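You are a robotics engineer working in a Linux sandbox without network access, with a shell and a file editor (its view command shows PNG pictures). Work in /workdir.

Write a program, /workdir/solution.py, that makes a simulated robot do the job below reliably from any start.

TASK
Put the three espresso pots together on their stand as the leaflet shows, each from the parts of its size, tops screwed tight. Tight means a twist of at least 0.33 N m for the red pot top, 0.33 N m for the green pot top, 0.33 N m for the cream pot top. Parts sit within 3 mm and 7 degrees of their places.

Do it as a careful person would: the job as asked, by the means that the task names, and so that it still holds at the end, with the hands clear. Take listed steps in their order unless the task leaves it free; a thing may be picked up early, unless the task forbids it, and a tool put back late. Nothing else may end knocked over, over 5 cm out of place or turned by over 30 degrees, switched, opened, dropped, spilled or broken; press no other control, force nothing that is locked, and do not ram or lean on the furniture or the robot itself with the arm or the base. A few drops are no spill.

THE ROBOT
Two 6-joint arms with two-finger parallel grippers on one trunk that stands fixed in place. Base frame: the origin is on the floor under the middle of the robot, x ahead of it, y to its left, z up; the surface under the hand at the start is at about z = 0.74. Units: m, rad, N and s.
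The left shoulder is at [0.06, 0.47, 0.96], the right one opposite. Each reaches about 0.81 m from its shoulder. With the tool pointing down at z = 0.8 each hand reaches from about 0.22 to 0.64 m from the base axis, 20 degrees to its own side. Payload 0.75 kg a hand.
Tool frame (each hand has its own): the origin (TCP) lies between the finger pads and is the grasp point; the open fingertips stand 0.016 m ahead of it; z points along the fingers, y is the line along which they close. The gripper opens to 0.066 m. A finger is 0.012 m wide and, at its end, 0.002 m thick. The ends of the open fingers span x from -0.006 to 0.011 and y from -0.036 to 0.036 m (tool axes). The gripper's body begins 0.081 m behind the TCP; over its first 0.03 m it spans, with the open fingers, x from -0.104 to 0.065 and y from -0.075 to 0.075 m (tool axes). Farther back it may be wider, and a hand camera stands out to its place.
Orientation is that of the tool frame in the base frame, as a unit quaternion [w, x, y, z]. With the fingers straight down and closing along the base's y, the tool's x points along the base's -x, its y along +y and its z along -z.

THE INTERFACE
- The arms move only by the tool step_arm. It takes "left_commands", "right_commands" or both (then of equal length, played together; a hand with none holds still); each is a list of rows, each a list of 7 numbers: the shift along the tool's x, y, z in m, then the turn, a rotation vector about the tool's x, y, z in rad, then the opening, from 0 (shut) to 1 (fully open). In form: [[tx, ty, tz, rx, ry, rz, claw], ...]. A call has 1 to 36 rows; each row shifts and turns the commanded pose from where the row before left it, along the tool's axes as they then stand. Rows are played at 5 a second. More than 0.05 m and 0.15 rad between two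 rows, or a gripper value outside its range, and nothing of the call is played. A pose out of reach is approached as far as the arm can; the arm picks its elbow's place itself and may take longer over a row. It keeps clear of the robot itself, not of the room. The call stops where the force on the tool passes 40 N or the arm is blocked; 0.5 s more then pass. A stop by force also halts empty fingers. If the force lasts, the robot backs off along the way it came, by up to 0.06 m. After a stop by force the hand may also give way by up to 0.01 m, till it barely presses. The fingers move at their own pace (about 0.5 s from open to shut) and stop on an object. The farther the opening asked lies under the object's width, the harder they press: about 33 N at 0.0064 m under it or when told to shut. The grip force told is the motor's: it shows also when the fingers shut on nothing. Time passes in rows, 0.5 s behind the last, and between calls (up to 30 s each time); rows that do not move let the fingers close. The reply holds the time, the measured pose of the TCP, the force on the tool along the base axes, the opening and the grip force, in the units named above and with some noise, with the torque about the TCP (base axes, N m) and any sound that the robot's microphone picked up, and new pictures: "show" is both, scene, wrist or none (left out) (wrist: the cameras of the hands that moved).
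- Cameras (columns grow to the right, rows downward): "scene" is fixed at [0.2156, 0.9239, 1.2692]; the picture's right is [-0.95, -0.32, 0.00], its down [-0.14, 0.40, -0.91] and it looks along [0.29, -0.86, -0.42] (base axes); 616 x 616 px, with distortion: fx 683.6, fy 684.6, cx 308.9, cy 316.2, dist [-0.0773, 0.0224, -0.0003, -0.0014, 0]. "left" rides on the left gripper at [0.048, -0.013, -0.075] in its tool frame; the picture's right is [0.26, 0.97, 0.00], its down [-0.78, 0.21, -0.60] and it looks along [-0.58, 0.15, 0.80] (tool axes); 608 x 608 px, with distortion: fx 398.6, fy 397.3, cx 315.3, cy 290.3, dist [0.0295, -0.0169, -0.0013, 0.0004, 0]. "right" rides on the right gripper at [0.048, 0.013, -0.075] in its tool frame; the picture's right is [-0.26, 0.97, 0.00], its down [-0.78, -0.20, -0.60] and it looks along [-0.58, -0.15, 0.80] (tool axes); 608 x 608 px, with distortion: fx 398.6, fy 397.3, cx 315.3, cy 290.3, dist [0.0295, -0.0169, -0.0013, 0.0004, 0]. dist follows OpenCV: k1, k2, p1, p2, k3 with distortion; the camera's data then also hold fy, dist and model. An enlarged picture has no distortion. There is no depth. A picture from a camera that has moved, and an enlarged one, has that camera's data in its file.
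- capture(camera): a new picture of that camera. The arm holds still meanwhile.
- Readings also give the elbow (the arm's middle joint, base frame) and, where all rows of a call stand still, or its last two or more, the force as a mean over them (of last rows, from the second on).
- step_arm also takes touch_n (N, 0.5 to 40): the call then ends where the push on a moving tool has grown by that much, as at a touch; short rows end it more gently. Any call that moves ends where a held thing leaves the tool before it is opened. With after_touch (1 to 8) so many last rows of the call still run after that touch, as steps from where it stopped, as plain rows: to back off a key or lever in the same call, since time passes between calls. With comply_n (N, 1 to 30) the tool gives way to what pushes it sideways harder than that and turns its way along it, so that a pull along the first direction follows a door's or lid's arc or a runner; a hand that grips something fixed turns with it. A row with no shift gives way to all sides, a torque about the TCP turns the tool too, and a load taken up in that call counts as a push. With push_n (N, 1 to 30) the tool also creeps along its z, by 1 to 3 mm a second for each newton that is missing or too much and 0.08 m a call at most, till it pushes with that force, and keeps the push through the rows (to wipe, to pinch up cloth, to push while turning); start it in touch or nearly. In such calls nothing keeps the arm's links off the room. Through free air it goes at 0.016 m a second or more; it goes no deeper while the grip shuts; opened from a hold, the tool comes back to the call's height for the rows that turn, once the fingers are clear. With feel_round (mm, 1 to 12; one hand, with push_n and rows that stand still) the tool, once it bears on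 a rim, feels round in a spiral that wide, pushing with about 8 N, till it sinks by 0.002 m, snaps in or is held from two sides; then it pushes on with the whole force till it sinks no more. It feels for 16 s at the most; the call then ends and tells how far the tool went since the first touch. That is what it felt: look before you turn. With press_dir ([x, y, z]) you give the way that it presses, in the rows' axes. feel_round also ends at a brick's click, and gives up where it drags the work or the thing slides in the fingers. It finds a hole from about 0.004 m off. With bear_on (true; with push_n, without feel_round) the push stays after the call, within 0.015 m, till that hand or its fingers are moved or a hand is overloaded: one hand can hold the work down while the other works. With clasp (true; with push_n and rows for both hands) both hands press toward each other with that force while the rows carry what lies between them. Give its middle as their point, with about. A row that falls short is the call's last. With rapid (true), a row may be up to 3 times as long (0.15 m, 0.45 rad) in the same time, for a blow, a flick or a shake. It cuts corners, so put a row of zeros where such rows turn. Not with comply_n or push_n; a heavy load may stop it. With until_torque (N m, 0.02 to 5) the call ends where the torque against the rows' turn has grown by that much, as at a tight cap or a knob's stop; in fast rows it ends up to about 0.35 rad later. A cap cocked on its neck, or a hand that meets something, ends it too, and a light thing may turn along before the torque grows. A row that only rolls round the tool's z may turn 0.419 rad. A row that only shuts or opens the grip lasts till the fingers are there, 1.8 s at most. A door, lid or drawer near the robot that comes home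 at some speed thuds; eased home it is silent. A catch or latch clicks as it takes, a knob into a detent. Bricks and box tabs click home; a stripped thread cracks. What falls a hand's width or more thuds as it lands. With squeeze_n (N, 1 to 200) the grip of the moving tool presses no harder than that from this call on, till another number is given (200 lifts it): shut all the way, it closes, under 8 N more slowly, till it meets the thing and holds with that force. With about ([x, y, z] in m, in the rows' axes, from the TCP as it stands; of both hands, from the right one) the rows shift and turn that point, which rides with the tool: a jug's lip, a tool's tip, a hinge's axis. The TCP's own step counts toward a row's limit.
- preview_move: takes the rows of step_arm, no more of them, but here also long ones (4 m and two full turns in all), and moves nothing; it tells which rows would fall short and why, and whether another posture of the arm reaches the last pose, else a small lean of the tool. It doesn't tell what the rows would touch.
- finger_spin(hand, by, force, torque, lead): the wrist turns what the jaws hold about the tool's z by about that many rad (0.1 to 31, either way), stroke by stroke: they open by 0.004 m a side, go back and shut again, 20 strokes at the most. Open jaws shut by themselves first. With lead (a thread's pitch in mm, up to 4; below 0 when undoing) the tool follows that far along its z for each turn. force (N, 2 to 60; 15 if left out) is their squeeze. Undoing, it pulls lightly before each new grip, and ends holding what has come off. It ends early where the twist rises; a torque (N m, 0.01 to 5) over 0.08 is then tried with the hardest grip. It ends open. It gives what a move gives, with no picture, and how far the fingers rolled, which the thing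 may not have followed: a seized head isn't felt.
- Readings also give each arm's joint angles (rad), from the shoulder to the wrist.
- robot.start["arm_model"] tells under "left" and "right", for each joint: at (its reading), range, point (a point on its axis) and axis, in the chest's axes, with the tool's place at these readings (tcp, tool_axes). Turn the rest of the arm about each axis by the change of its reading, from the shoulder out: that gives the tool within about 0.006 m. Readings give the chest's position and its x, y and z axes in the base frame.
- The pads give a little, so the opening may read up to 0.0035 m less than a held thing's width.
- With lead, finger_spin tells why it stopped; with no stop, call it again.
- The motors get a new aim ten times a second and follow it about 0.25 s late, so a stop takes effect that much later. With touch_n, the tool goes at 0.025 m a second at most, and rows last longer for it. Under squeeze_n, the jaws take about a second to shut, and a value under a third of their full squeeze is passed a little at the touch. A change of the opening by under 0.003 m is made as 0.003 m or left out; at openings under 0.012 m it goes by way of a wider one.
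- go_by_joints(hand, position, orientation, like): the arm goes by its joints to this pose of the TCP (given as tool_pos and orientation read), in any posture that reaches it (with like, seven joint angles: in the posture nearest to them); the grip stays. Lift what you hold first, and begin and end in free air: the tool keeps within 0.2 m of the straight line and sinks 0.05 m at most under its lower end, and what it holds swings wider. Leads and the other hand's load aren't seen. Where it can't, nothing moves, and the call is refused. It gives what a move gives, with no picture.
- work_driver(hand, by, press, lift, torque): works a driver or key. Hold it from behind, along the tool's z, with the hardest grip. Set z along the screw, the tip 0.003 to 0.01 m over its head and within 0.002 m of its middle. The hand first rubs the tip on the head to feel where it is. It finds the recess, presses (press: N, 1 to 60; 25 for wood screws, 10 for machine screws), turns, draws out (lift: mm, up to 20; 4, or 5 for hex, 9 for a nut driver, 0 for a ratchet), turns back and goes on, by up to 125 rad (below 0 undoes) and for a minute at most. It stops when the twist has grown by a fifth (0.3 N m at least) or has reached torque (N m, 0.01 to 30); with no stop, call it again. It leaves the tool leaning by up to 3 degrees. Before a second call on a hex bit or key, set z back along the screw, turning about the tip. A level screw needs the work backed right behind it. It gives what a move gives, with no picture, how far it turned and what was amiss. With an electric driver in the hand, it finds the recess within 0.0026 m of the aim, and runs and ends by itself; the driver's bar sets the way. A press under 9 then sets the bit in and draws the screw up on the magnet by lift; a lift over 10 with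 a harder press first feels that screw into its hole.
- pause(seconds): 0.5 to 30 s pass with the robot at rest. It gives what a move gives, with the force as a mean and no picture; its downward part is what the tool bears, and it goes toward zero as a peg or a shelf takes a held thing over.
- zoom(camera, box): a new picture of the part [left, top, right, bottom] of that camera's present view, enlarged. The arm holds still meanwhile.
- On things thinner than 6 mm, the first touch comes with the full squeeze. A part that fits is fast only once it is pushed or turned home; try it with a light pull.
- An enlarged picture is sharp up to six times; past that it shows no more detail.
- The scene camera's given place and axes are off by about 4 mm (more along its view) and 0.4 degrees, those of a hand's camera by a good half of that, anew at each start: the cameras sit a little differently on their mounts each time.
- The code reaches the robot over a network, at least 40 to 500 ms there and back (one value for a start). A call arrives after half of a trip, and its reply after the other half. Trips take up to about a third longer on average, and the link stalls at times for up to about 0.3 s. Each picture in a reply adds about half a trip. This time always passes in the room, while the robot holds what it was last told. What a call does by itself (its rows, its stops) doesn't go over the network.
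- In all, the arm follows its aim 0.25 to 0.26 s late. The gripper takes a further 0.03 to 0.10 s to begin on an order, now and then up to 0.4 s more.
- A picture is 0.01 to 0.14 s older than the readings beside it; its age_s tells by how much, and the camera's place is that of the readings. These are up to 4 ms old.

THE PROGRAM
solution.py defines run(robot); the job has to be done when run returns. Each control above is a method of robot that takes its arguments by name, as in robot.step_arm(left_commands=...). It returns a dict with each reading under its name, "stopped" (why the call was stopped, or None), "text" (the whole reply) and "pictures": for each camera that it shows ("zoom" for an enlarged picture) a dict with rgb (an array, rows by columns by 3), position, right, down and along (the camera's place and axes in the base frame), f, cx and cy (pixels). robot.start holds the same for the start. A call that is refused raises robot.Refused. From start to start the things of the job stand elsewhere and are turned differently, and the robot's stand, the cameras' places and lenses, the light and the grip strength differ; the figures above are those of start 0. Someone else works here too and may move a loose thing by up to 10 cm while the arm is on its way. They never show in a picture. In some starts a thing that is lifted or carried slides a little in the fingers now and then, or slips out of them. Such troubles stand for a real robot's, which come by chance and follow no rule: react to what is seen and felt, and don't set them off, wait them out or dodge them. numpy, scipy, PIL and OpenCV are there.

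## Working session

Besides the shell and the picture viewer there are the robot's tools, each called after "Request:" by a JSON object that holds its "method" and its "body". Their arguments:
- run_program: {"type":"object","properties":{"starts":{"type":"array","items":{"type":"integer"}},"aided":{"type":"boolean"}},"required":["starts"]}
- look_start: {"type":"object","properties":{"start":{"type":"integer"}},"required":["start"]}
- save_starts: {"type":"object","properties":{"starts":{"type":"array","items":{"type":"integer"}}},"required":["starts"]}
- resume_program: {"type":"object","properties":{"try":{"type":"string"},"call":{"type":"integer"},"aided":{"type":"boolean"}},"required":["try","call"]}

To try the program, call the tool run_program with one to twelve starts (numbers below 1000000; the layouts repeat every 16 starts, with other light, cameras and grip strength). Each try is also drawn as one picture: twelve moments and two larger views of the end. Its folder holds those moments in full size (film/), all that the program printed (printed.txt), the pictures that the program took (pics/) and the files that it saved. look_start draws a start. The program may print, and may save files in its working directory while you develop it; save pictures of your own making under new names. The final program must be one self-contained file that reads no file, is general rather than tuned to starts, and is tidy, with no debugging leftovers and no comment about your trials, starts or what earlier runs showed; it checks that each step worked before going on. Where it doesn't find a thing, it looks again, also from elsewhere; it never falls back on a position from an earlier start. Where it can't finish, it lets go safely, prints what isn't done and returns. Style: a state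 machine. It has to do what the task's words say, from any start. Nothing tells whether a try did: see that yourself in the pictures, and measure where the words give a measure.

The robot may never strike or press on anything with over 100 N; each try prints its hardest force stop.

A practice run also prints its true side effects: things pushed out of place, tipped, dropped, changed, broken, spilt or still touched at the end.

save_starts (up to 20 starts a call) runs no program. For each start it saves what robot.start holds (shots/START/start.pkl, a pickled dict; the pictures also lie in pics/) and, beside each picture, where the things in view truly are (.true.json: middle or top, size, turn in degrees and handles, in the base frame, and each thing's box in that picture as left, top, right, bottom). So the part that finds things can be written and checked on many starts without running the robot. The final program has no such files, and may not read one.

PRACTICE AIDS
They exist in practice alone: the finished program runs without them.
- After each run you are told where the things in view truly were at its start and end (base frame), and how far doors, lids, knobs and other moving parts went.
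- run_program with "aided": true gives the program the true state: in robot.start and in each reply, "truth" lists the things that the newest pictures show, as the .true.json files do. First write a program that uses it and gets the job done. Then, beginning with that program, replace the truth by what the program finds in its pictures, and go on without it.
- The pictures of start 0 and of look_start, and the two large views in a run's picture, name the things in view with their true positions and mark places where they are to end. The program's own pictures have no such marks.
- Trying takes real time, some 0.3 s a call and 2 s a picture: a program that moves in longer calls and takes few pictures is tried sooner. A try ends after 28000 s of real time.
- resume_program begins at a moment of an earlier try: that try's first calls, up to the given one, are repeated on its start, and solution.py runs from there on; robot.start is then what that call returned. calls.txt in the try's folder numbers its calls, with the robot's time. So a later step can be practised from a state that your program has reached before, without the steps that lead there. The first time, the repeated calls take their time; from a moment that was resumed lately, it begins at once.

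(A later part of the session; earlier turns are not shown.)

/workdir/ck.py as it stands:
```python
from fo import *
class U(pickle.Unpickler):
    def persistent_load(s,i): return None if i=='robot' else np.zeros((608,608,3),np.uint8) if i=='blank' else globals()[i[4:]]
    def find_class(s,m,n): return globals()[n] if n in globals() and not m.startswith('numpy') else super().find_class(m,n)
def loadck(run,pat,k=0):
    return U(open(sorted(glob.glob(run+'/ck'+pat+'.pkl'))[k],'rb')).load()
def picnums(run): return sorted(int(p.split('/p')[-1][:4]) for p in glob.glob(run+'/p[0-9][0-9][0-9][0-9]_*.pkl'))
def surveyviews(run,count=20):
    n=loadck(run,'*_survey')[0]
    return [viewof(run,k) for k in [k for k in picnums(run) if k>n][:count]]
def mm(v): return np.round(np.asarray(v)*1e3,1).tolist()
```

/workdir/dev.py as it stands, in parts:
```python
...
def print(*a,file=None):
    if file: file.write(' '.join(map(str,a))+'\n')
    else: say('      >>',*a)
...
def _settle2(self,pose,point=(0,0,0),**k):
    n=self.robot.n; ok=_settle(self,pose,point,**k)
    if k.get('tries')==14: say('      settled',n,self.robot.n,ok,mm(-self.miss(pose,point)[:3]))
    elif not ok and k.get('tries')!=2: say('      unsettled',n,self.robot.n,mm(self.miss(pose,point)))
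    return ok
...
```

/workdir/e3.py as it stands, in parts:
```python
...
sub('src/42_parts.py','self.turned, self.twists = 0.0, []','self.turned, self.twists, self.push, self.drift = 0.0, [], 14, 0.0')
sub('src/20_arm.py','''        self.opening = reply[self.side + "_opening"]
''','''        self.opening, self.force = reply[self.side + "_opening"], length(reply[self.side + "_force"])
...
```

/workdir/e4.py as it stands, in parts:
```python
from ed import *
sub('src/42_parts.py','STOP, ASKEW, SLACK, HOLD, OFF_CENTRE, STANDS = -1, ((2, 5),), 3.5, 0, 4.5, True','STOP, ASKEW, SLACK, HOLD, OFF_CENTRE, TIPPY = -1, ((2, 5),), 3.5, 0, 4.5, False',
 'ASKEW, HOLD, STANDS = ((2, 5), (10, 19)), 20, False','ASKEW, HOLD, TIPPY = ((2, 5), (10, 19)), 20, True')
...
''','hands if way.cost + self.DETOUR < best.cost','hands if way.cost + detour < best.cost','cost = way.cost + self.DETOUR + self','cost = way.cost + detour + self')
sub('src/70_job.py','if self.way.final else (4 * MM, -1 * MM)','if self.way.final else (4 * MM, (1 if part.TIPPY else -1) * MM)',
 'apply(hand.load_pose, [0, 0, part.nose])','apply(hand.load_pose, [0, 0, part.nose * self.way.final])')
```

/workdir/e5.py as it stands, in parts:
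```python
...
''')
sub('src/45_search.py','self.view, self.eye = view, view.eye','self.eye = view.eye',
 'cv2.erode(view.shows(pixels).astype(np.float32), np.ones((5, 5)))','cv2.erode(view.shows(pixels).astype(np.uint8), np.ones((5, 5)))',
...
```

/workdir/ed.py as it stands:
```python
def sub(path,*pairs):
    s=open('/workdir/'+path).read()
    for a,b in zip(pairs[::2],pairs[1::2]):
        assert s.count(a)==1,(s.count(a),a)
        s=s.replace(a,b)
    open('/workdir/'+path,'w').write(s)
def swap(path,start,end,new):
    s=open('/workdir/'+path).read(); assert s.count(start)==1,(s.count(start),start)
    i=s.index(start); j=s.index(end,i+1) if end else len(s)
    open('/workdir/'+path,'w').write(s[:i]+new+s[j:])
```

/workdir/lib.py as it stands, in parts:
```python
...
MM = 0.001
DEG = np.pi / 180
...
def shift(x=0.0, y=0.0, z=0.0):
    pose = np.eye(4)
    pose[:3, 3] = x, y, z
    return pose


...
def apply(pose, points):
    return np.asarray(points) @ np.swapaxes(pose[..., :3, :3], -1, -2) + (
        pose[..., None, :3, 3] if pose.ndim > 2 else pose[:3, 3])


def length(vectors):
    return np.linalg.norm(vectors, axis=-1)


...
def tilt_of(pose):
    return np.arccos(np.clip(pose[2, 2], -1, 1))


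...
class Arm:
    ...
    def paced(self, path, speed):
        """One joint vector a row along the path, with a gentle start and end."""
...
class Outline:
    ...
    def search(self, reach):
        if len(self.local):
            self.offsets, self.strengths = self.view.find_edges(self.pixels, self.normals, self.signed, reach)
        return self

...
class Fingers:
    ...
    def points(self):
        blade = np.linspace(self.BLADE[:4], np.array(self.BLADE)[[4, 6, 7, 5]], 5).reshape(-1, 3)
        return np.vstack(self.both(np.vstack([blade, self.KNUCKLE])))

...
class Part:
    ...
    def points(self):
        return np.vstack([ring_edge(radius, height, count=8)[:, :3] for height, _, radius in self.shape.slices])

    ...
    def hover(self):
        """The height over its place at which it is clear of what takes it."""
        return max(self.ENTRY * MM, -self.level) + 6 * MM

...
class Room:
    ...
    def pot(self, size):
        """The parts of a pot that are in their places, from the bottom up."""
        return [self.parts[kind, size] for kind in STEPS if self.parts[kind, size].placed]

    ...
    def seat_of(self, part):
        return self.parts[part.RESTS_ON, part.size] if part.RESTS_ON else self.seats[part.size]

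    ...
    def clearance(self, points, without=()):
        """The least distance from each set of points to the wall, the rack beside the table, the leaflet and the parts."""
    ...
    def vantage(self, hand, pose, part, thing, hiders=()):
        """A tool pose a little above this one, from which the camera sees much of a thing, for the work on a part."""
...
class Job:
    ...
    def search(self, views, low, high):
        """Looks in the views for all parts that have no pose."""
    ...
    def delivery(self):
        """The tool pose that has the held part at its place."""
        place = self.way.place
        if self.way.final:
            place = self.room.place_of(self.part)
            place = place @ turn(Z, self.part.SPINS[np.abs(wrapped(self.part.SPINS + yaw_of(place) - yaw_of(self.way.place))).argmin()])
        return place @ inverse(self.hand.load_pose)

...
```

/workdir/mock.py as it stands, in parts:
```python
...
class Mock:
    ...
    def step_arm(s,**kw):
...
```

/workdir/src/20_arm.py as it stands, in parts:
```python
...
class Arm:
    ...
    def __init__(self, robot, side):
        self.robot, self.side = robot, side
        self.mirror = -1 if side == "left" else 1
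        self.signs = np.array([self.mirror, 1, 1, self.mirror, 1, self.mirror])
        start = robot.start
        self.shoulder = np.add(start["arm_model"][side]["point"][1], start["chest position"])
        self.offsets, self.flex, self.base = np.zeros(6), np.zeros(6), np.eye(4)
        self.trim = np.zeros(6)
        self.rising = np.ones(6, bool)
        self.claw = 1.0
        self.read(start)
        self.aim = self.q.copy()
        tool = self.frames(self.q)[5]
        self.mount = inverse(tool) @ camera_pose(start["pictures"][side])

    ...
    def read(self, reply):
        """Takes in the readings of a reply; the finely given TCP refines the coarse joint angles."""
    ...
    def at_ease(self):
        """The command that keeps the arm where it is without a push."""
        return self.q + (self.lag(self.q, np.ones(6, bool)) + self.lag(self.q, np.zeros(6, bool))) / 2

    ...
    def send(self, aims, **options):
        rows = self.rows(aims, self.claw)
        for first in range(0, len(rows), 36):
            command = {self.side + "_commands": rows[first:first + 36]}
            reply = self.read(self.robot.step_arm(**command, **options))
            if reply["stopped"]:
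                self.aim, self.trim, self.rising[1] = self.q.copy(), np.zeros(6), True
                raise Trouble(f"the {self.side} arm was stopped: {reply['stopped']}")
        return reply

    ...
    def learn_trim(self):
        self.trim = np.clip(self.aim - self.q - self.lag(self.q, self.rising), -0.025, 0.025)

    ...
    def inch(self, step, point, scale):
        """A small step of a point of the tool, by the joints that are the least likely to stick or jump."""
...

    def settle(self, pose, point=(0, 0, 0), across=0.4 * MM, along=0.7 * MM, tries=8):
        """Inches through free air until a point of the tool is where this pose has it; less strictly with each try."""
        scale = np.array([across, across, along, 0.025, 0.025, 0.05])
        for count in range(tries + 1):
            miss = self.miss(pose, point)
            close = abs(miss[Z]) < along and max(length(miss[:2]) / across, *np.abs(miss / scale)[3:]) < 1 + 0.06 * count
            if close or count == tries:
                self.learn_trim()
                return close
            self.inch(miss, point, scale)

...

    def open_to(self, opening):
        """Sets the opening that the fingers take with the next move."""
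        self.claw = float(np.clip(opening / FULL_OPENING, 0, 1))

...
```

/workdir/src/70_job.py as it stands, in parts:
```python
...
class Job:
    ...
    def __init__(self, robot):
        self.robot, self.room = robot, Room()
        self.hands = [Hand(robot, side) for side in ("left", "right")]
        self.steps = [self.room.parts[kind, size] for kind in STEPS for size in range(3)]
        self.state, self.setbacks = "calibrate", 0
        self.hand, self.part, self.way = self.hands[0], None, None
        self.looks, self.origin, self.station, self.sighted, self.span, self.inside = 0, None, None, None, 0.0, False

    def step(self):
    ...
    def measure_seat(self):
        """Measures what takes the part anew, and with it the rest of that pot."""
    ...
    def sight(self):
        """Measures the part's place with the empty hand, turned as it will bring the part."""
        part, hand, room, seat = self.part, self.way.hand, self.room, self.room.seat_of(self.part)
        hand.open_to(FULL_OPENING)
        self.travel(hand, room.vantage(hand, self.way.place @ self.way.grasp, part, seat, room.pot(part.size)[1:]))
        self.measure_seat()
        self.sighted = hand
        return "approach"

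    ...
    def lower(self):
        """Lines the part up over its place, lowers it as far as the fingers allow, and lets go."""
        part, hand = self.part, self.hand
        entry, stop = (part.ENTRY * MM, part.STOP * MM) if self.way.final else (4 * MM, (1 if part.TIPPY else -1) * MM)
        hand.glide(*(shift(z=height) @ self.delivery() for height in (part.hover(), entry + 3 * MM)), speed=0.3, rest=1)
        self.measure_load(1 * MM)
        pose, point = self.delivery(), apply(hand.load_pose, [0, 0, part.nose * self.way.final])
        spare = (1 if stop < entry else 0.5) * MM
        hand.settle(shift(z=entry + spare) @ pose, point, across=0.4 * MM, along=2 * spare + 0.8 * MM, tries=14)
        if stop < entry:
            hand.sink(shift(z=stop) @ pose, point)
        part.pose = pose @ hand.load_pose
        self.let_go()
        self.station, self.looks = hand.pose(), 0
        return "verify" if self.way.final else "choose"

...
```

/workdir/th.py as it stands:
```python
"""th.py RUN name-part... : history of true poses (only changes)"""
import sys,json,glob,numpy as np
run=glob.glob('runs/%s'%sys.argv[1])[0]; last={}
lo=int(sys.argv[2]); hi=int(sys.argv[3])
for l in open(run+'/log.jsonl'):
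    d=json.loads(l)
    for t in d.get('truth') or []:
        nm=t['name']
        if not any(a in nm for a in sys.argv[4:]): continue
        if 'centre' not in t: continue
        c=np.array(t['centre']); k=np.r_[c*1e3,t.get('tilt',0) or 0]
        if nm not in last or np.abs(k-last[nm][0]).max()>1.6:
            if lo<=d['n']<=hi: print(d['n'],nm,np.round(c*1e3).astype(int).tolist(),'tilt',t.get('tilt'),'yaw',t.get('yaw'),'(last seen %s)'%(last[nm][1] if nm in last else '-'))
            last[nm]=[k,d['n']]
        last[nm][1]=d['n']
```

View /workdir/v/a.png

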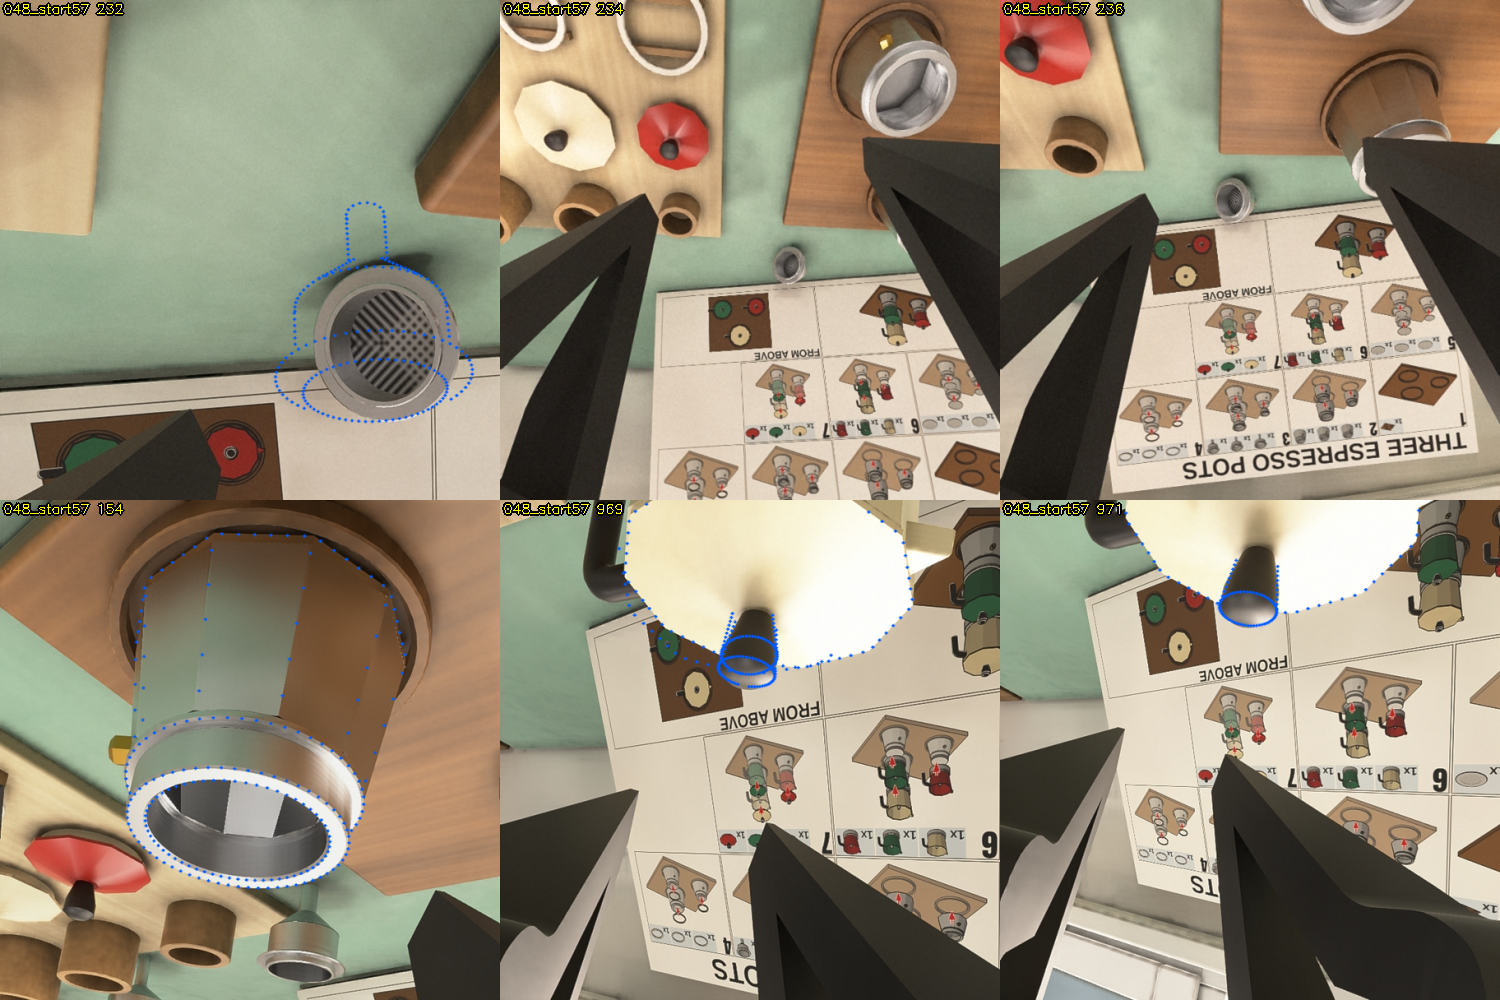

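```bash
cd /workdir; grep -H "slipped\|not seen in the fingers\|left the\|not where it was" runs/04[0-9]_*/dev.txt runs/03[0-9]_*/dev.txt | cut -c1-220; python3 - <<'E'
import json,glob
for f in sorted(glob.glob('runs/*/log.jsonl')):
    n=0
    for l in open(f):
        try: d=json.loads(l)
        except: continue
        n=d['n']
        s=d.get('stopped')
        if s and 'force' not in s: print(f,d['n'],s[:150])
E
```

```text
runs/041_start0/dev.txt:      !! recover stopped in row 13 (right hand): the held thing left the tool; the commanded pose is now the measured one open 23.9
runs/043_start0/dev.txt:      !! recover stopped in row 4 (right hand): the held thing left the tool; the commanded pose is now the measured one open 16.3
runs/043_start0/dev.txt:      !! recover stopped in row 9 (right hand): the held thing left the tool; the commanded pose is now the measured one open 39.0
runs/043_start35/dev.txt:      !! recover stopped in row 2 (left hand): the held thing left the tool; the commanded pose is now the measured one open 37.5
runs/043_start37/dev.txt:      !! recover stopped in row 4 (right hand): the held thing left the tool; the commanded pose is now the measured one open 27.0
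runs/043_start40/dev.txt:      !! recover stopped in row 5 (left hand): the held thing left the tool; the commanded pose is now the measured one open 4.2
runs/048_start51/dev.txt:      >> In state carry: the right arm was stopped: stopped in row 23 (right hand): the held thing left the tool; the commanded pose is now the measured one
runs/048_start51/dev.txt:      !! recover stopped in row 23 (right hand): the held thing left the tool; the commanded pose is now the measured one open 0.0
runs/048_start51/dev.txt:      >> The small lid is not where it was.
runs/048_start57/dev.txt:      >> The small basket is not where it was.grep: runs/03[0-9]_*/dev.txt: No such file or directory
Traceback (most recent call last):
  File "<stdin>", line 7, in <module>
KeyError: 'n'
```

```bash
cd /workdir; sed -n 88,150p runs/048_start51/dev.txt | cut -c1-250; python3 th.py 048_start51 320 460 "medium gasket"; sed -n 328,336p runs/048_start51/calls.txt
```

```text
250   take
      open 4.6 of 4.5
254   carry
      held_fit 256 small gasket n91 sup 0.79 [-1.3, -1.0, 2.1] tilt 2.5
256   lower
      held_fit 258 small gasket n91 sup 0.82 [-0.0, 0.0, 0.0] tilt 0.5
      settled 258 272 False [0.2, -0.2, -3.8]
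      sink 272 276 [0.4, 2.2, 2.2] q [0.92 0.83 1.26 0.09 1.   0.01]
278 == approach small gasket left cost 0.40 final True pitch 0.55 at [384.3, -50.2, 752.0]
      examined 281 small gasket n120 sup 0.80 [0.9, 2.8, 0.9] tilt 0.1
281   take
      unsettled 284 289 [0.1, 0.9, -1.0, 2.1, 1.5, 1.5]
      open 3.4 of 4.5
291   carry
      held_fit 293 small gasket n107 sup 0.75 [-2.7, 2.8, -0.2] tilt 0.3
      seat_fit 294 small basket n120 sup 0.76 [-0.4, 0.7, -0.5] tilt 0.0
294   lower
      held_fit 296 small gasket n108 sup 0.78 [-0.2, -0.0, 0.1] tilt 0.5
      settled 296 300 True [0.0, -0.0, -1.7]
302   verify
      placed_fit 304 small gasket n120 sup 0.69 [0.4, -0.2, 3.1] tilt 3.4
      >> The small gasket does not sit well.
      offset [0.4, -0.2, 3.1] centre False True TRUE [1.0, 0.0, 1.8] tilt 4 yaw -57.0 (0)
304   centre
314   verify
      placed_fit 316 small gasket n120 sup 0.62 [-2.6, 2.2, 1.0] tilt 0.7
      >> The small gasket does not sit well.
      offset [-2.6, 2.2, 1.0] centre False True TRUE [-1.0, 0.0, 0.8] tilt 0 yaw -64.0 (0)
316   centre
322   verify
      placed_fit 324 small gasket n120 sup 0.69 [-1.2, 2.3, 0.3] tilt 0.0
      offset [-1.2, 2.3, -0.0] choose True True TRUE [-1.0, 0.0, 0.8] tilt 0 yaw -65.0 (0)
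324 == approach medium gasket right cost 0.50 final True pitch 0.55 at [411.4, -446.7, 749.3]
      examined 327 medium gasket n112 sup 0.73 [-2.1, 0.6, 4.8] tilt 0.1
327   take
      open 3.4 of 4.5
331   carry
      >> In state carry: the right arm was stopped: stopped in row 23 (right hand): the held thing left the tool; the commanded pose is now the measured one
      !! recover stopped in row 23 (right hand): the held thing left the tool; the commanded pose is now the measured one open 0.0
332   recover
      !! locate None open 0.0
335   locate
342   survey
      cpu 16 s
      missing ['medium gasket'] bare 77
424 == approach large gasket right cost 0.22 final True pitch 0.35 at [410.7, -271.0, 753.2]
      examined 427 large gasket n103 sup 0.80 [-1.4, -0.3, 0.9] tilt 0.2
427   take
      open 4.1 of 4.5
434   carry
      held_fit 436 large gasket n108 sup 0.72 [-0.9, -0.9, 0.4] tilt 1.5
      seat_fit 437 large basket n120 sup 0.57 [-0.2, -0.0, -0.6] tilt 0.0
437   lower
      held_fit 439 large gasket n109 sup 0.66 [-0.0, -0.1, 0.2] tilt 0.6
      settled 439 445 True [0.2, -0.4, -0.3]
447   verify
      placed_fit 449 large gasket n110 sup 0.42 [0.6, 2.5, 2.5] tilt 6.0
      >> The large gasket does not sit well.
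      offset [0.6, 2.5, 2.5] centre False True TRUE [1.0, 0.0, 6.7] tilt 8 yaw -114.0 (0)
449   centre
      unsettled 452 457 [1.1, 0.5, 1.9, -4.3, -19.3, -27.7]
460   verify
      placed_fit 462 large gasket n116 sup 0.37 [3.1, 2.8, 1.4] tilt 2.1
330 medium gasket [410, -451, 757] tilt 1 yaw -99.0 (last seen 329)
331 medium gasket [409, -451, 773] tilt 0 yaw -100.0 (last seen 330)
332 medium gasket [478, -50, 824] tilt 10 yaw -165.0 (last seen 331)
440 medium gasket [478, -51, 824] tilt 4 yaw -166.0 (last seen 439)
444 medium gasket [478, -51, 824] tilt 6 yaw -166.0 (last seen 443)
447 medium gasket [478, -51, 824] tilt 9 yaw -166.0 (last seen 446)
452 medium gasket [483, -56, 833] tilt 39 yaw -154.0 (last seen 451)
453 medium gasket [482, -55, 832] tilt 44 yaw -161.0 (last seen 452)
458 medium gasket [481, -53, 833] tilt 45 yaw -158.0 (last seen 457)
459 medium gasket [480, -53, 831] tilt 40 yaw -159.0 (last seen 458)
460 medium gasket [475, -51, 824] tilt 0 yaw -163.0 (last seen 459)
328 549.7 s step_arm
329 551.2 s step_arm
330 553.2 s step_arm
331 554.9 s step_arm
332 560.9 s step_arm
333 562.9 s pause
334 564.0 s go_by_joints
335 565.8 s step_arm
336 568.9 s step_arm
```

```bash
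cd /workdir; cat > t_a.py <<'E'
from ck import *
import json
n,T,job=loadck('runs/048_start51','0331_carry')
room=job.room; hand=job.hand; part=job.part
pose = shift(z=part.hover()) @ job.delivery()
seat=room.seat_of(part)
others = [other for other in room.pot(part.size) if other is not seat]
pose=room.vantage(hand, pose, part, seat, others)
path=room.path(hand,pose); Q=hand.paced(path,0.65); P=hand.pose(Q)
for k,p in enumerate(P): print(k+1,mm(p[:3,3]),mm((p@hand.load_pose)[:3,3]),'tilt %.0f'%(tilt_of(p@hand.load_pose)/DEG),mm(room.clearance(apply(p[None],hand.points()),[part])))
for s in range(3): print(mm(room.parts[Boiler,s].pose[:3,3]))
for l in open('runs/048_start51/log.jsonl'):
    d=json.loads(l)
    if 330<=d['n']<=333: print(d['n'],d['kw'],d.get('right_tool_pos'),d.get('right_opening'),d.get('right_grasp_force'),d.get('text'))
E
python3 t_a.py; for r in 041_start0 043_start0 043_start35 043_start37 043_start40; do echo $r; grep -B4 "held thing left" runs/$r/dev.txt | cut -c1-200; done
```

```text
1 [389.8, -451.9, 797.5] [414.4, -447.1, 779.9] tilt 1 [30.3]
2 [402.5, -446.7, 809.6] [427.6, -442.5, 792.6] tilt 3 [41.9]
3 [420.6, -430.6, 817.6] [445.7, -427.3, 800.5] tilt 4 [21.0]
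4 [436.8, -413.0, 826.3] [462.1, -410.6, 809.3] tilt 6 [28.2]
5 [450.6, -392.3, 830.7] [475.8, -390.7, 813.6] tilt 7 [32.0]
6 [462.5, -370.2, 835.0] [487.7, -369.5, 817.8] tilt 8 [35.8]
7 [472.5, -347.4, 839.7] [497.8, -347.4, 822.5] tilt 8 [40.2]
8 [480.8, -323.9, 844.7] [506.1, -324.6, 827.7] tilt 9 [45.1]
9 [487.3, -299.9, 850.1] [512.7, -301.3, 833.1] tilt 9 [50.5]
10 [492.1, -275.6, 855.7] [517.6, -277.5, 838.9] tilt 9 [57.3]
11 [495.2, -251.1, 861.6] [520.8, -253.5, 845.0] tilt 9 [66.1]
12 [496.7, -226.5, 867.7] [522.3, -229.3, 851.3] tilt 9 [73.1]
13 [496.6, -201.8, 874.0] [522.3, -205.0, 857.8] tilt 9 [81.6]
14 [494.9, -177.3, 880.5] [520.7, -180.8, 864.4] tilt 8 [148.6]
15 [491.8, -153.0, 887.2] [517.6, -156.8, 871.2] tilt 7 [156.3]
16 [487.2, -129.0, 894.1] [513.0, -132.9, 878.1] tilt 7 [52.4]
17 [481.3, -105.3, 901.1] [507.1, -109.4, 885.2] tilt 6 [59.7]
18 [474.0, -82.0, 908.3] [499.8, -86.2, 892.3] tilt 5 [67.2]
19 [465.5, -59.2, 915.6] [491.2, -63.4, 899.6] tilt 5 [74.8]
20 [455.0, -36.3, 917.2] [480.5, -40.5, 901.0] tilt 4 [210.6]
21 [443.2, -13.8, 918.4] [468.5, -18.1, 901.8] tilt 3 [95.9]
22 [430.3, 7.9, 919.6] [455.3, 3.6, 902.7] tilt 3 [97.0]
23 [416.8, 27.8, 916.3] [441.5, 23.4, 898.8] tilt 3 [92.6]
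24 [415.6, 26.4, 896.1] [440.0, 21.6, 878.3] tilt 1 [55.2]
25 [414.9, 25.5, 886.0] [439.1, 20.5, 868.1] tilt 0 [45.4]
[554.1, 64.5, 751.6]
[414.1, 70.3, 752.6]
[474.6, -42.2, 752.2]
330 {'right_commands': 1, 'squeeze_n': 10} [0.3888, -0.4535, 0.7753] 0.0034 14.0 None
331 {'right_commands': 4} [0.3877, -0.453, 0.7919] 0.0034 13.5 None
332 {'right_commands': 26} [0.4231, 0.0135, 0.9168] 0.0 0.1 ['stopped in row 23 (right hand): the held thing left the tool; the commanded pose is now the measured one']
333 {'seconds': 1} [0.4231, 0.0136, 0.917] 0.0 0.0 None
041_start0
      examined 220 medium basket n176 sup 0.58 [-1.4, -0.4, 2.2] tilt 0.8
220   take
      open 50.5 of 52.0
226   carry
      !! recover stopped in row 13 (right hand): the held thing left the tool; the commanded pose is now the measured one open 23.9
043_start0
      offset [1.1, -0.2, -0.0] choose True True TRUE [-0.2, -0.8, 0.0] tilt 0 yaw -106.0 (0)
166 == approach small basket right cost 0.80 final True pitch 0.70 at [724.8, -337.3, 737.8]
      examined 169 small basket n175 sup 0.57 [-3.0, 0.5, 4.2] tilt 0.1
169   take
      !! recover stopped in row 4 (right hand): the held thing left the tool; the commanded pose is now the measured one open 16.3
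--
246   take
      unsettled 251 256 [-0.5, 0.0, 1.4, 5.6, 15.2, 17.2]
      open 59.3 of 60.0
258   carry
      !! recover stopped in row 9 (right hand): the held thing left the tool; the commanded pose is now the measured one open 39.0
043_start35
      offset [1.0, -0.7, -0.0] choose True False 
645 == enter small top
      examined 647 small top n175 sup 0.81 [0.1, 0.2, -0.1] tilt 0.4
      way left [0.39 0.7  0.42] span 39.5 of 36.1 q [-0.77  0.76  1.19  0.53  0.63 -0.89]
      !! recover stopped in row 2 (left hand): the held thing left the tool; the commanded pose is now the measured one open 37.5
043_start37
      offset [-0.3, 0.1, -0.0] choose True True TRUE [0.1, -0.0, 0.0] tilt 0 yaw -167.0 (0)
169 == approach small basket right cost 1.44 final True pitch 0.70 at [646.6, -273.0, 738.0]
      examined 172 small basket n177 sup 0.55 [-3.1, 0.7, 3.3] tilt 0.4
172   take
      !! recover stopped in row 4 (right hand): the held thing left the tool; the commanded pose is now the measured one open 27.0
043_start40
      examined 79 small boiler n208 sup 0.50 [0.3, -1.7, -1.5] tilt 0.5
79   take
      open 45.1 of 45.3
87   carry
      !! recover stopped in row 5 (left hand): the held thing left the tool; the commanded pose is now the measured one open 4.2
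```

```bash
cd /workdir; grep -A22 "row 9 (right hand): the held" runs/043_start0/dev.txt | cut -c1-170; python3 th.py 043_start0 256 300 "large coffee"; echo; grep -A16 "held thing left" runs/043_start40/dev.txt | cut -c1-170;  python3 th.py 043_start40 85 120 "small pot boiler"; echo;  python3 th.py 041_start0 224 260 "medium coffee"; for r in runs/043_*; do echo $r $(grep -c "carry" $r/dev.txt); done
```

```text
      !! recover stopped in row 9 (right hand): the held thing left the tool; the commanded pose is now the measured one open 39.0
259   recover
      !! locate None open 0.0
262   locate
      !! locate None open 65.9
268   locate
      cpu 8 s
      !! locate None open 65.9
274   locate
      !! locate None open 65.9
280   locate
      cpu 9 s
      !! locate None open 65.9
286   locate
      cpu 9 s
      !! locate None open 65.9
292   locate
      cpu 9 s
      !! locate None open 65.9
298   locate
      cpu 10 s
      !! locate None open 65.9
304   locate
258 large coffee basket [756, -572, 795] tilt 1 yaw 111.0 (last seen 257)
259 large coffee basket [754, -541, 758] tilt 63 yaw 127.0 (last seen 258)

      !! recover stopped in row 5 (left hand): the held thing left the tool; the commanded pose is now the measured one open 4.2
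88   recover
      !! locate None open 0.0
91   locate
97 == approach small boiler left cost 0.97 final True pitch 0.70 at [468.9, 205.9, 748.5]
      examined 99 small boiler n213 sup 0.54 [-0.2, -0.6, 0.2] tilt 0.7
99   take
      open 45.1 of 45.3
105   carry
      held_fit 107 small boiler n170 sup 0.49 [0.8, -1.0, -1.8] tilt 1.6
      seat_fit 108 ring n40 sup 0.68 [-0.1, 0.8, 0.1] tilt 0.0
108   lower
      held_fit 110 small boiler n171 sup 0.49 [0.1, -0.1, -0.0] tilt 0.4
      settled 110 120 False [-1.2, -0.5, -3.6]
      sink 120 124 [1.1, -0.3, 1.3] q [-1.09  0.94  1.08  0.17  0.37 -0.19]
126   verify
      placed_fit 128 small boiler n214 sup 0.42 [1.3, 0.1, 0.4] tilt 0.0
87 small pot boiler [472, 209, 790] tilt 0 yaw -34.0 (last seen 86)
88 small pot boiler [478, 202, 773] tilt 0 yaw -39.0 (last seen 87)
105 small pot boiler [478, 201, 791] tilt 0 yaw -39.0 (last seen 104)
106 small pot boiler [347, -130, 809] tilt 0 yaw -130.0 (last seen 105)
109 small pot boiler [397, -127, 788] tilt 1 yaw -129.0 (last seen 108)
111 small pot boiler [397, -130, 789] tilt 2 yaw -129.0 (last seen 110)
112 small pot boiler [398, -128, 787] tilt 1 yaw -128.0 (last seen 111)
113 small pot boiler [396, -128, 786] tilt 1 yaw -130.0 (last seen 112)
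114 small pot boiler [396, -126, 782] tilt 0 yaw -129.0 (last seen 113)
116 small pot boiler [398, -128, 784] tilt 1 yaw -129.0 (last seen 115)
117 small pot boiler [396, -129, 784] tilt 1 yaw -130.0 (last seen 116)
119 small pot boiler [398, -128, 783] tilt 1 yaw -130.0 (last seen 118)
120 small pot boiler [396, -129, 782] tilt 1 yaw -130.0 (last seen 119)

225 medium coffee basket [712, -417, 788] tilt 1 yaw 78.0 (last seen 224)
226 medium coffee basket [711, -417, 818] tilt 1 yaw 79.0 (last seen 225)
227 medium coffee basket [216, -274, 143] tilt 101 yaw -63.0 (last seen 226)
228 medium coffee basket [10, -264, 27] tilt 180 yaw -94.0 (last seen 227)
runs/043_start0 23
runs/043_start33 19
runs/043_start34 19
runs/043_start35 31
runs/043_start36 21
runs/043_start37 13
runs/043_start38 35
runs/043_start39 10
runs/043_start40 6
runs/043_start41 25
runs/043_start42 24
runs/043_start43 0
```

```bash
cd /workdir; python3 - <<'E'
import glob,re
# shifts seen by held_fit in carry and in lower
for f in sorted(glob.glob('runs/04[138]_start*/dev.txt')):
    st=None; out=[]
    for l in open(f):
        m=re.match(r'(\d+)\s+(\w+)$',l.strip())
        if m: st=m.group(2)
        m=re.search(r'held_fit (\d+) (\w+ \w+) n\d+ sup ([\d.]+) \[(.*)\] tilt ([\d.]+)',l)
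        if m:
            v=[float(x) for x in m.group(4).split(',')]; d=sum(x*x for x in v)**.5
            if d>(4.2 if st=='carry' else 2) or float(m.group(5))>(8 if st=='carry' else 3): out.append('%s %s %s s%s %s t%s'%(st[0],m.group(1),m.group(2),m.group(3),v,m.group(5)))
    print(f[5:-8],*out,sep='\n    ')
E
```

```text
041_start0
    c 118 medium boiler s0.53 [3.9, -2.5, -1.0] t1.6
    c 638 small gasket s0.37 [4.2, 5.5, -1.1] t10.8
    l 641 small gasket s0.43 [-3.9, -4.6, -2.3] t10.7
043_start0
    c 92 small boiler s0.51 [0.1, 0.6, -4.5] t1.1
043_start33
    c 379 small disc s0.70 [2.7, 3.9, -0.4] t0.3
    l 485 large disc s0.77 [-0.3, 0.3, -0.0] t3.3
    l 518 small top s0.68 [-0.3, -0.7, 0.4] t3.6
043_start34
    l 118 medium boiler s0.56 [1.4, -1.0, -1.8] t1.9
043_start35
    l 315 medium basket s0.44 [2.4, -1.8, -1.3] t2.4
    c 432 medium gasket s0.48 [-1.5, -3.9, -2.0] t3.1
    c 1039 medium top s0.83 [2.0, -2.2, -3.3] t2.2
043_start36
    l 113 medium boiler s0.43 [5.8, -4.2, -1.5] t1.0
043_start37
    l 209 small basket s0.52 [2.1, 1.4, -0.5] t0.4
    c 335 small gasket s0.38 [-1.6, -4.1, -1.4] t4.4
043_start38
    c 1288 large top s0.32 [-7.3, 29.9, 5.6] t23.2
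    c 1300 large top s0.29 [0.2, -2.2, 4.0] t0.6
    c 1324 large top s0.39 [6.7, -27.1, 4.5] t24.7
043_start39
    c 208 medium boiler s0.50 [-3.4, -2.5, -1.3] t1.3
    l 474 large basket s0.49 [2.9, -4.9, 0.7] t0.9
043_start40
043_start41
043_start42
043_start43
048_start51
048_start52
048_start53
048_start54
048_start55
048_start56
048_start57
    l 194 medium boiler s0.50 [1.8, 2.5, -1.3] t0.4
    l 434 large gasket s0.62 [-2.3, 1.6, -0.5] t1.4
048_start58
048_start59
048_start60
048_start62
048_start63
```

```bash
cd /workdir; python3 - <<'E'
import glob,re,collections
R=collections.defaultdict(list)
for f in sorted(glob.glob('runs/04[38]_start*/dev.txt')):
    sink=None; name=None; sett=None
    for l in open(f):
        m=re.search(r'== approach (\w+) (\w+) \w+ cost \S+ final (\w+)',l)
        if m: name=m.group(2); final=m.group(3); sink=None; sett=None
        m=re.search(r' settled \d+ \d+ (\w+) \[(.*)\]',l)
        if m: sett=[float(x) for x in m.group(2).split(',')]
        m=re.search(r'sink \d+ \d+ \[(.*?)\]',l)
        if m: sink=[float(x) for x in m.group(1).split(',')]
        m=re.search(r'offset \[(.*?)\] (\w+) (\w+)',l)
        if m and sett:
            t=re.search(r'TRUE .* tilt (\d+)',l)
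            ok=m.group(3)=='True'
            R[name].append(((sink[2] if sink else round((sett[0]**2+sett[1]**2)**.5,1)),sett[2],ok,t and t.group(1))); sett=None
for k,v in R.items():
    print(k,'ok',sorted(a for a,b,o,t in v if o)); print('   bad',[(a,b,t) for a,b,o,t in v if not o])
E
```

```text
boiler ok [0.7, 1.1, 1.3, 1.4, 1.5, 1.5, 1.5, 1.7, 1.7, 1.7, 1.8, 1.9, 1.9, 2.0, 2.0, 2.0, 2.1, 2.2, 2.3, 2.4, 2.5, 2.5, 2.5, 2.8, 2.9, 3.0, 3.1, 3.2, 3.2, 3.2, 3.3, 3.8, 4.0, 4.5, 4.5, 5.1, 5.2, 7.3, 7.7]
   bad [(5.4, -3.0, '3'), (7.0, -1.3, '3'), (7.4, 1.2, '3'), (7.4, 1.1, '4'), (7.9, -0.8, '6'), (5.9, -1.8, '5'), (1.7, -4.0, '0'), (5.8, -0.7, '3'), (6.5, 1.4, '3'), (5.0, -4.1, '2'), (4.3, -5.9, '3'), (1.7, 0.0, '0'), (4.7, 0.3, '3'), (6.0, -5.3, '3'), (4.6, -0.4, '4')]
basket ok [-2.1, -0.9, -0.5, -0.2, 0.1, 0.2, 0.2, 0.3, 0.3, 0.4, 0.4, 0.5, 0.8, 0.8, 1.1, 1.2, 1.5, 1.9, 1.9, 2.0, 2.6, 3.0, 3.1, 3.9, 7.4, 8.3]
   bad [(2.3, 0.0, '19'), (-1.2, -1.9, '0'), (5.3, -0.1, '21'), (0.1, -3.3, '19'), (2.5, -2.5, '18'), (2.1, -0.8, '23'), (1.7, -1.8, '18'), (2.7, -5.3, '16')]
gasket ok [0.1, 0.1, 0.2, 0.2, 0.3, 0.3, 0.4, 0.4, 0.4, 0.4, 0.4, 0.4, 0.4, 0.5, 0.7, 0.7, 0.7]
   bad [(0.6, -0.1, '4'), (0.4, -0.9, '6'), (0.4, 0.5, '5'), (0.8, -2.2, '3'), (0.9, -2.5, '4'), (1.1, -3.1, '3'), (0.0, -1.7, '4'), (0.4, -0.3, '8')]
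disc ok [0.1, 0.1, 0.1, 0.2, 0.3, 0.3, 0.4, 0.4, 0.4, 0.4, 0.4, 0.5, 1.0, 1.1, 1.8, 1.9]
   bad [(0.4, 0.6, '4'), (0.4, 0.8, '4'), (1.2, 1.5, '3'), (0.7, 1.9, '6'), (0.4, -0.0, '3'), (0.3, -0.2, '0'), (1.6, -1.5, '0'), (0.4, 0.5, '3'), (0.4, -1.8, '4'), (0.0, 0.6, '3')]
top ok [0.6, 0.7, 0.9, 1.2, 1.2, 1.2, 1.3, 1.4, 1.6, 2.4, 2.4, 2.5, 2.8, 2.9, 3.8, 5.2, 5.6, 9.5]
   bad []
lid ok [0.2, 0.3, 0.3, 0.4, 0.7, 0.9, 0.9, 1.0, 1.0, 1.1, 1.2, 1.3, 1.4, 1.7, 2.9]
   bad [(4.9, -0.5, None), (8.5, -2.6, None), (15.3, 3.8, '7'), (1.7, -0.1, None)]
```

```bash
cd /workdir; rm -rf src_c11; cp -r src src_c11; cat ed.py; cat > p1.py <<'E'
from ed import *
A='src/20_arm.py'; J='src/70_job.py'; S='src/45_search.py'; P='src/42_parts.py'
sub(A,'''        self.aim = self.q.copy()
        tool =''','''        self.aim, self.lately = self.q.copy(), self.q
        tool =''')
sub(A,'''            reply = self.read(self.robot.step_arm(**command, **options))
''','''            reply = self.read(self.robot.step_arm(**command, **options))
            self.lately = aims[max(length(aims - self.q).argmin() - 3, 0)]
''')
swap(A,'    def settle(','    def open_to(','''    def settle(self, pose, point=(0, 0, 0), across=0.4 * MM, along=0.7 * MM, tries=8, lifting=True):
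        """Inches through free air until a point of the tool is where this pose has it; less strictly with each try."""
        scale = np.array([across, across, along, 0.025, 0.025, 0.05])
        for count in range(tries + 1):
            miss = self.miss(pose, point)
            miss[Z] = miss[Z] if lifting else min(miss[Z], 1 * MM)
            close = abs(miss[Z]) < along and max(length(miss[:2]) / across, *np.abs(miss / scale)[3:]) < 1 + 0.06 * count
            if close or count == tries:
                self.learn_trim()
                return close
            self.inch(miss, point, scale)

    def sink(self, pose, point, stride=3 * MM):
        """Lowers a point of the tool straight toward its place, and ends its push. False if it is held up on the way."""
        scale = np.array([0.4 * MM, 0.4 * MM, 1 * MM, 0.03, 0.03, 0.06])
        owed = 0.0
        while True:
            miss = self.miss(pose, point)
            if miss[Z] > -0.5 * MM or owed > (6.5 if miss[Z] < -2 * MM else 2.5) * MM:
                break
            step = min(stride, 1 * MM - miss[Z])
            self.inch(np.r_[miss[:2], -step, miss[3:]], point, scale)
            owed = max(0.0, 0.9 * owed + step - (self.miss(pose, point)[Z] - miss[Z]))
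        if owed > 1.5 * MM:
            self.send([self.at_ease()])
        return self.miss(pose, point)[Z] > -4.2 * MM

''')
sub(J,'''        hand.settle(shift(z=entry + spare) @ pose, point, across=0.4 * MM, along=2 * spare + 0.8 * MM, tries=14)
        if stop < entry:
            hand.sink(shift(z=stop) @ pose, point)
''','''        ready = hand.settle(shift(z=entry + spare) @ pose, point, along=2 * spare + 0.8 * MM, tries=12, lifting=False)
        if stop < entry:
            ready = hand.sink(shift(z=stop) @ pose, point)
        self.lowerings += 1
        if not ready and self.lowerings < 3:
            return "lower"
''')
sub(J,'''"""Lines the part up over its place, lowers it as far as the fingers allow, and lets go."""''','''"""Lines the part up, lowers it as far as the fingers allow, and lets go; or lifts it again if it is held up."""''')
sub(J,'''            self.measure_seat()
        return "lower"''','''            self.measure_seat()
        self.lowerings = 0
        return "lower"''')
sub(J,'''        self.looks, self.origin, self.station, self.sighted, self.span, self.inside = 0, None, None, None, 0.0, False
''','''        self.origin, self.station, self.sighted = None, None, None
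        self.looks, self.lowerings, self.span, self.inside = 0, 0, 0.0, False
''')
sub('dev.py',"k.get('tries')==14","k.get('tries')==12")
E
python3 p1.py; ./build.sh dev.py; python3 fo.py 048_start51 995 997 1019 1021 449 462
```

```text
def sub(path,*pairs):
    s=open('/workdir/'+path).read()
    for a,b in zip(pairs[::2],pairs[1::2]):
        assert s.count(a)==1,(s.count(a),a)
        s=s.replace(a,b)
    open('/workdir/'+path,'w').write(s)
def swap(path,start,end,new):
    s=open('/workdir/'+path).read(); assert s.count(start)==1,(s.count(start),start)
    i=s.index(start); j=s.index(end,i+1) if end else len(s)
    open('/workdir/'+path,'w').write(s[:i]+new+s[j:])
```

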